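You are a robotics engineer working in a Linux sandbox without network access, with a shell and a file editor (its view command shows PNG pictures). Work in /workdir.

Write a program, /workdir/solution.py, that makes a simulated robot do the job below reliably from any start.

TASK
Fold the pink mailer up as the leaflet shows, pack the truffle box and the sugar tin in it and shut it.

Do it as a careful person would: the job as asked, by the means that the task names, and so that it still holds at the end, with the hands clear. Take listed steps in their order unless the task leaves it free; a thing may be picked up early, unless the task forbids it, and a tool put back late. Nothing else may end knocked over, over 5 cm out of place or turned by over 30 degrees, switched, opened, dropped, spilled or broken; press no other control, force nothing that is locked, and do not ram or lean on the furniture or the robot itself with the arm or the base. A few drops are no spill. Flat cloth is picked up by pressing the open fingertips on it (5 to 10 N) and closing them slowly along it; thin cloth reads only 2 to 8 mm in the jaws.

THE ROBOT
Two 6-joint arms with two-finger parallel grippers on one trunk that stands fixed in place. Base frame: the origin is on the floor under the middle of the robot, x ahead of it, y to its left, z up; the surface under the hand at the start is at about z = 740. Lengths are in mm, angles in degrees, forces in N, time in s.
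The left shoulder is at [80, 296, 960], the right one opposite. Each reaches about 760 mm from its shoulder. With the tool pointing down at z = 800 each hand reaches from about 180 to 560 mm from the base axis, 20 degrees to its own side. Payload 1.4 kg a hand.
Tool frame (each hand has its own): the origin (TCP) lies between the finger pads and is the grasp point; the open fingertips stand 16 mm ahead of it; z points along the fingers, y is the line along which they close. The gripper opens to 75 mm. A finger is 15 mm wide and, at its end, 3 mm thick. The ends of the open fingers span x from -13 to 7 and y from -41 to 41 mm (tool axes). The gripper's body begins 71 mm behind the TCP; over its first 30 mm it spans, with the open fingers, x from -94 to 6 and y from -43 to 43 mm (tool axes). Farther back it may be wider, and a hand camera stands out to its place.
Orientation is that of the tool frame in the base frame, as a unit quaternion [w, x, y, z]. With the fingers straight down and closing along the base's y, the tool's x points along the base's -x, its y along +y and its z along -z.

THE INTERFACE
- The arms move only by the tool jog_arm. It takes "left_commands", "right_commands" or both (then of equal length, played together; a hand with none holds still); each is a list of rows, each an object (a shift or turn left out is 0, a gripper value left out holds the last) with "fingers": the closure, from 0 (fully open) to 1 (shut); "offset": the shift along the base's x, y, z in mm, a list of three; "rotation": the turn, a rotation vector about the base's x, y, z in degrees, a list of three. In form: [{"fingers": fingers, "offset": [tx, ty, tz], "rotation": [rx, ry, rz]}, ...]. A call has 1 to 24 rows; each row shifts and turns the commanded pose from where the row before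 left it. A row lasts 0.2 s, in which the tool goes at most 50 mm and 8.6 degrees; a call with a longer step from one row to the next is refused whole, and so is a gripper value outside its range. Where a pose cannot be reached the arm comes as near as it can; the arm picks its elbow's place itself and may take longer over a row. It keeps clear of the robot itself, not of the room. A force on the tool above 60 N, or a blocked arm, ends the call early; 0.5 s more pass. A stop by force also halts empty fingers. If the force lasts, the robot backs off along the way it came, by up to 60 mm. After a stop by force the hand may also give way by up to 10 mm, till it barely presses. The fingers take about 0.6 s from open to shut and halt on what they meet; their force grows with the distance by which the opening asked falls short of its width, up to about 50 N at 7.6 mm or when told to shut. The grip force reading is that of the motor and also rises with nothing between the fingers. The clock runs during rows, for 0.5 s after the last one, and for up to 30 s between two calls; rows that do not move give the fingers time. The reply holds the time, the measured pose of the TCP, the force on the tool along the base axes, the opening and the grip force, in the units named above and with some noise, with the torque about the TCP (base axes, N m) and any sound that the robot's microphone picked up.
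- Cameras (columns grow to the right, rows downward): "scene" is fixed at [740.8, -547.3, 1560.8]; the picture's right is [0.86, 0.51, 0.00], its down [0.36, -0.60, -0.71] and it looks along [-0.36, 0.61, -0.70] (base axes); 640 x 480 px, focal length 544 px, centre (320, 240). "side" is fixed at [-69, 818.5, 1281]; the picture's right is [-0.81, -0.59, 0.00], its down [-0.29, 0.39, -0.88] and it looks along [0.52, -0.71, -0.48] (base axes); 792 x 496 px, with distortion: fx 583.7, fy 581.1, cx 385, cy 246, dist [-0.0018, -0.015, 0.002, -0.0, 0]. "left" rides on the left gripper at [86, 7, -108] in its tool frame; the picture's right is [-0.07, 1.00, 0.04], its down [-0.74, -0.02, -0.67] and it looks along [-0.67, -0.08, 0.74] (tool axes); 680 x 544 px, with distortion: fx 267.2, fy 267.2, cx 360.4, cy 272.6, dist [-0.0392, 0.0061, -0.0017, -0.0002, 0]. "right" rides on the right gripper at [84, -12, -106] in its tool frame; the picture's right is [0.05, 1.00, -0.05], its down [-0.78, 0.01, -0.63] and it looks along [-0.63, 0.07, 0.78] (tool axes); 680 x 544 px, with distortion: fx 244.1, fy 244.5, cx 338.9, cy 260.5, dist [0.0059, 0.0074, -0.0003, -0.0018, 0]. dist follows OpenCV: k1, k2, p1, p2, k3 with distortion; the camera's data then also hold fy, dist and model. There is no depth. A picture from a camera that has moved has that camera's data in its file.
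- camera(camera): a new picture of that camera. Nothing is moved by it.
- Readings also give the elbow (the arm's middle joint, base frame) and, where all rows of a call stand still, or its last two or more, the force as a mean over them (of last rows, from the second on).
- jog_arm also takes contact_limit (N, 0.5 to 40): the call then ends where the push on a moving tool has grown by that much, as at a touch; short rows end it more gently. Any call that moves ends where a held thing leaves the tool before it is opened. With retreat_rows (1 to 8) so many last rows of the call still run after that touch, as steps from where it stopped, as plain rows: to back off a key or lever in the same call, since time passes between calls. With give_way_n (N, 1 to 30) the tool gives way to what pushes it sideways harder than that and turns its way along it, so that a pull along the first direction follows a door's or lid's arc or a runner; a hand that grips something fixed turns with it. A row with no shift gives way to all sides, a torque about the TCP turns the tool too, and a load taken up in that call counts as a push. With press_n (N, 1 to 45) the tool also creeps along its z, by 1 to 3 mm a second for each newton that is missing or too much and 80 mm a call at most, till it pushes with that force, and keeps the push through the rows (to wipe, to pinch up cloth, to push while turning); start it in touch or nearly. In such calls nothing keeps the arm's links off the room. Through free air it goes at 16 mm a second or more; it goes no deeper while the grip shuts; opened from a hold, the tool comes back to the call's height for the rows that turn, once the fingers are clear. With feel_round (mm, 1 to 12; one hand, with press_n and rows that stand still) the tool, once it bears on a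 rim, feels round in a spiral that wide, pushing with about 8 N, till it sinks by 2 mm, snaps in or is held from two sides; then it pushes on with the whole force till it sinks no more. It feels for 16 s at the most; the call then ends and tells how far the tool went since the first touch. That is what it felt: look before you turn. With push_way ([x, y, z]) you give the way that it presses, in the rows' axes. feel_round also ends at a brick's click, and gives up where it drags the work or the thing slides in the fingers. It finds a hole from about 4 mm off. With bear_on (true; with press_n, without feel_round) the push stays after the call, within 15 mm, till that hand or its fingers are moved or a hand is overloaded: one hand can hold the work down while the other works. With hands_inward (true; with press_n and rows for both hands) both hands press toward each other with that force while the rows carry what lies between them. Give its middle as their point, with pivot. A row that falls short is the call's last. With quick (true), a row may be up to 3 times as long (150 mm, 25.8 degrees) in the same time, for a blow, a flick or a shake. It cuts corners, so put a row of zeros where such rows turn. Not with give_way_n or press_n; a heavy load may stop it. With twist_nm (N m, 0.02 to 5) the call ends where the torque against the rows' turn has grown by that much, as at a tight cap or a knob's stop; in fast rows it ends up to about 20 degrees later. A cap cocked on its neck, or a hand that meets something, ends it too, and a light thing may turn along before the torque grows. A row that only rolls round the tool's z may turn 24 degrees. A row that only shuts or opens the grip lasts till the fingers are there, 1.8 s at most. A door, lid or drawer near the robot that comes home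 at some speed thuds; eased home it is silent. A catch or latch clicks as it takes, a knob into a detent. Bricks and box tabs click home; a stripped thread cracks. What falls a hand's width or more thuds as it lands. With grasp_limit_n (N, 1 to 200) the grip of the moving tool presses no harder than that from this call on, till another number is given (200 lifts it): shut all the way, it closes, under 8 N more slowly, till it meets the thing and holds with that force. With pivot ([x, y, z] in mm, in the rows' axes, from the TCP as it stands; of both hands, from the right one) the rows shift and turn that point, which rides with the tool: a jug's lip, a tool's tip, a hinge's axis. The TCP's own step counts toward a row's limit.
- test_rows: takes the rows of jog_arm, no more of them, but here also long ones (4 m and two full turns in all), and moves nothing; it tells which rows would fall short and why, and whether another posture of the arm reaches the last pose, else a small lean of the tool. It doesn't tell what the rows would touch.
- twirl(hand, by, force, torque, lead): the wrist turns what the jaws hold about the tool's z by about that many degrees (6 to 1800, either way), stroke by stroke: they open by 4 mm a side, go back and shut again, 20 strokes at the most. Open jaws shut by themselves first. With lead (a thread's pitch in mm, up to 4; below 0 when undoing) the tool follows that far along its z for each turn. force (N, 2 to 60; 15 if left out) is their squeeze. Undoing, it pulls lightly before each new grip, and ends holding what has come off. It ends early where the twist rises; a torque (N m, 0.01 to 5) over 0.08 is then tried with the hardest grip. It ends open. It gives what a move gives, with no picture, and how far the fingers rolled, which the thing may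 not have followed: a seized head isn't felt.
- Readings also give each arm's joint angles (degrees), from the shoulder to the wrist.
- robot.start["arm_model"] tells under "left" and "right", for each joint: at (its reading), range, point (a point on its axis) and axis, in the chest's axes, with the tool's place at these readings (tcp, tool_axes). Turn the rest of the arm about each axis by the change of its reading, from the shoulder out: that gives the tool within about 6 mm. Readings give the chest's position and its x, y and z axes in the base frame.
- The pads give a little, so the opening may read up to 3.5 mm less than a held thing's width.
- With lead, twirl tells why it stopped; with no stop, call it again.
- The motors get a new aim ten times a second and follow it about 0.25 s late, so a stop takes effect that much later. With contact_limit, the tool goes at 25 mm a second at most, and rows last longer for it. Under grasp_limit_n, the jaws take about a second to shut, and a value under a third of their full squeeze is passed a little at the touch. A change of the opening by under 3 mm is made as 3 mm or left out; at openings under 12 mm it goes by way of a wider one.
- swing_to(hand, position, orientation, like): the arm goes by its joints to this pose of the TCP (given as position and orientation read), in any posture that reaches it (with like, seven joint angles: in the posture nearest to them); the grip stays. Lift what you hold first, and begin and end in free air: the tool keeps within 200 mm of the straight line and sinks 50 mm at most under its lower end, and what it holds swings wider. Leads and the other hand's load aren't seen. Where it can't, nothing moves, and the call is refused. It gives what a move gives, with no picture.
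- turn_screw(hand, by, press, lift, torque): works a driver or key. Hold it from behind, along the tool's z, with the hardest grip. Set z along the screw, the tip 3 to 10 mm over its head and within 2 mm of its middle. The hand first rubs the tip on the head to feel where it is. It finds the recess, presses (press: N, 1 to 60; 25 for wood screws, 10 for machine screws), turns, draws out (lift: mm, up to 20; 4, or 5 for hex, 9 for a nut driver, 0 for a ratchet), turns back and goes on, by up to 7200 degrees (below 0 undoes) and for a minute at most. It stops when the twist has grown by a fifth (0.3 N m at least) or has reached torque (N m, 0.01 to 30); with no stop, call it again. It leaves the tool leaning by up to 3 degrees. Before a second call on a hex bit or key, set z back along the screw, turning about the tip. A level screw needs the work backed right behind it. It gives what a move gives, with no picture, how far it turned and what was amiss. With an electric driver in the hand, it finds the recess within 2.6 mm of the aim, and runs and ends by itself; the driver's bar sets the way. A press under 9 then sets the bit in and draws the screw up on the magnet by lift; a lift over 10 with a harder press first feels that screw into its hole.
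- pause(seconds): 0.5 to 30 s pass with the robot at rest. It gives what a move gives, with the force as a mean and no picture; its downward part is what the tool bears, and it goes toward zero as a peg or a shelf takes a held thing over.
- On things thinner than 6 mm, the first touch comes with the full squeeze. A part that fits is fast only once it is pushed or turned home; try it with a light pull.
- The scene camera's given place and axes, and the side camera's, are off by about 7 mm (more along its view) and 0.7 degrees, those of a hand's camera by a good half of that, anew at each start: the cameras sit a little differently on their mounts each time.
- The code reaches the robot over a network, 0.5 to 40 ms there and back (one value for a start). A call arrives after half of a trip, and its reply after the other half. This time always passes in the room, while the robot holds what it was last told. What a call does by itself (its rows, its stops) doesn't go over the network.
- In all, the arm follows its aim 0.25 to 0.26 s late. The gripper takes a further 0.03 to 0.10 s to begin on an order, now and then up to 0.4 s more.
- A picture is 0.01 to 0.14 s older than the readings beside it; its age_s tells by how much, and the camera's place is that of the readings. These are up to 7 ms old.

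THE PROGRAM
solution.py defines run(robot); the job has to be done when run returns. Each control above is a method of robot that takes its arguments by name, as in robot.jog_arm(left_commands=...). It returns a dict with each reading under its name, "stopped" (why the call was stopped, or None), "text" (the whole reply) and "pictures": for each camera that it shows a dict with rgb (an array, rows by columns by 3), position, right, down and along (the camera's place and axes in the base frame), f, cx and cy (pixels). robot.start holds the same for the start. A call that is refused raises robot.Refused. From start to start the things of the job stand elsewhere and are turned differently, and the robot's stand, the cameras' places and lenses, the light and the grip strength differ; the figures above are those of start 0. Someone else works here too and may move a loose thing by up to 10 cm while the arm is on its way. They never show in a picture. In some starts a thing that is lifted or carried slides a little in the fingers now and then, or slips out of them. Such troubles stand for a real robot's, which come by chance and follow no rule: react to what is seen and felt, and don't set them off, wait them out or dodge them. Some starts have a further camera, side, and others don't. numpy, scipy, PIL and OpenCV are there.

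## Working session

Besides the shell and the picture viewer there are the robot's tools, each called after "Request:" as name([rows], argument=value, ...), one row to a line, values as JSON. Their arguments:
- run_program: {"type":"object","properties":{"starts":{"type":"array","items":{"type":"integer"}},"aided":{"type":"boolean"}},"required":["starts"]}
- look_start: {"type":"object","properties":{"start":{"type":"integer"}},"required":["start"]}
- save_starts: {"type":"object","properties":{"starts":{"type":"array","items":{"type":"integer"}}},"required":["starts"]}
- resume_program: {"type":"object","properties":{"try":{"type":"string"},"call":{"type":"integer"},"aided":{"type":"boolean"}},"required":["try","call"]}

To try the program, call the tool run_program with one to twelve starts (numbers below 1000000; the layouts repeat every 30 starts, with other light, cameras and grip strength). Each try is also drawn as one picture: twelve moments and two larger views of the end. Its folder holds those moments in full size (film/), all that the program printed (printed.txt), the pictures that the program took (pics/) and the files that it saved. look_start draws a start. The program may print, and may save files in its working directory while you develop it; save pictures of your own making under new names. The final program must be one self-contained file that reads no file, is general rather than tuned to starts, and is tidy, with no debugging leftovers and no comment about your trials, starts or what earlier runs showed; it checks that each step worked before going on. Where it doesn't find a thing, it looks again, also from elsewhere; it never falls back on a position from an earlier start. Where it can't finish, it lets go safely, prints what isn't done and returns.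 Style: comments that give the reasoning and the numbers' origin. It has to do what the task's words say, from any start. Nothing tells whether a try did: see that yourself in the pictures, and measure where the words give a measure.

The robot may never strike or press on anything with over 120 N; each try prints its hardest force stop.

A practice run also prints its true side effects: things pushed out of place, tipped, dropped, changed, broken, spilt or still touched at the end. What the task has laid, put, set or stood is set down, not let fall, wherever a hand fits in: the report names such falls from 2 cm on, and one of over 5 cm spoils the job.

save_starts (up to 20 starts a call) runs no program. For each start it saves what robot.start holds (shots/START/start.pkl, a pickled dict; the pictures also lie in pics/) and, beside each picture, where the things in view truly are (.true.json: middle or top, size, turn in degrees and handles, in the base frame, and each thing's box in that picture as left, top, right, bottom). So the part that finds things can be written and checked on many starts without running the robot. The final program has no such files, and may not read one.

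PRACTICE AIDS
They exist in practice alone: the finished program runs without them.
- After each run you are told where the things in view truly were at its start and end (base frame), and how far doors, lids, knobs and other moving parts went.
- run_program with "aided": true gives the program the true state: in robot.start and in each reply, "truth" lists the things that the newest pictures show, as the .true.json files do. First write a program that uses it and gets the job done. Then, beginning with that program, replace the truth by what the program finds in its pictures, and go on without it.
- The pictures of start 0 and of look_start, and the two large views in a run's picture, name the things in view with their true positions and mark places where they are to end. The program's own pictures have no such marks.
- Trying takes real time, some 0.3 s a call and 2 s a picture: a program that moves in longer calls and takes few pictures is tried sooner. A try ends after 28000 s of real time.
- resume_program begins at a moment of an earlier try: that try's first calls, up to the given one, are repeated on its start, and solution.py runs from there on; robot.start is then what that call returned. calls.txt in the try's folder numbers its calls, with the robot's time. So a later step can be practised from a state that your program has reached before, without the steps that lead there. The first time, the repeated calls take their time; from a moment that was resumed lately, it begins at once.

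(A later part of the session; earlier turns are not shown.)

View /workdir/dev/m.png

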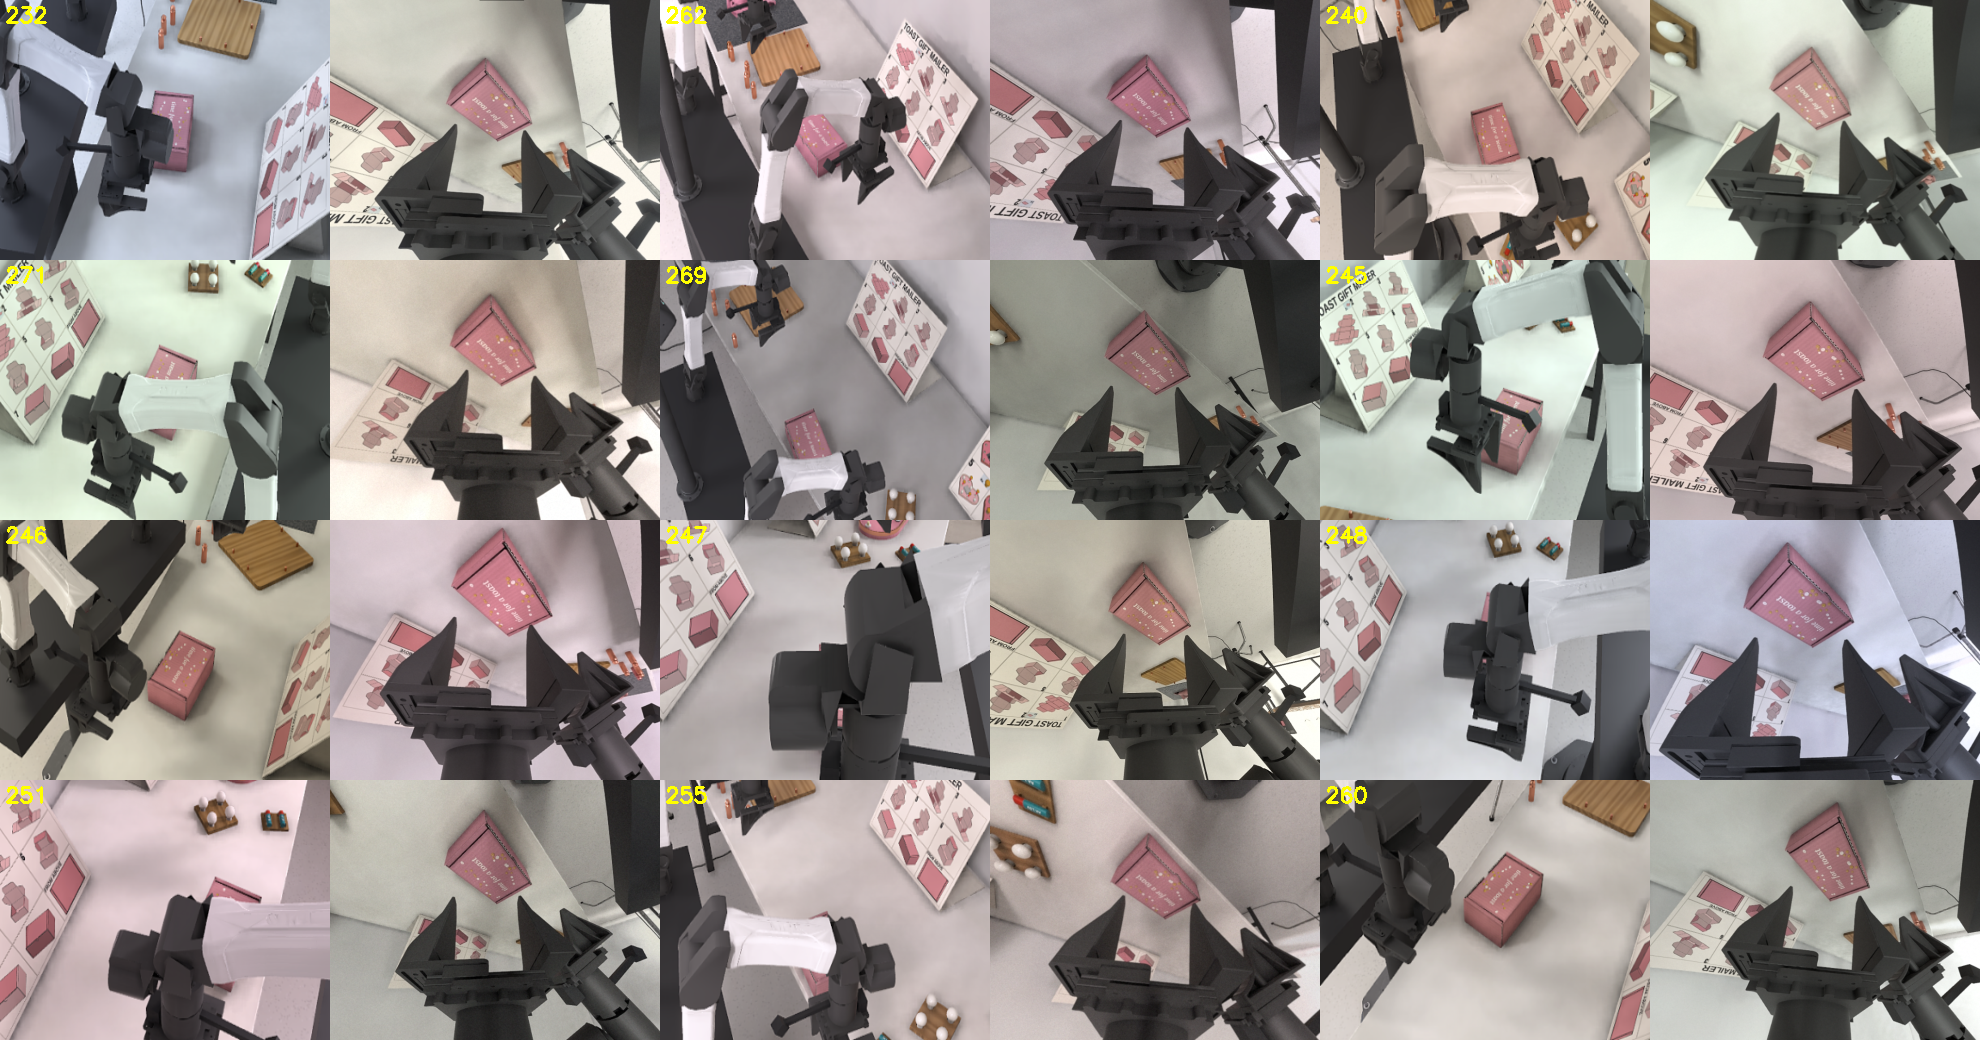

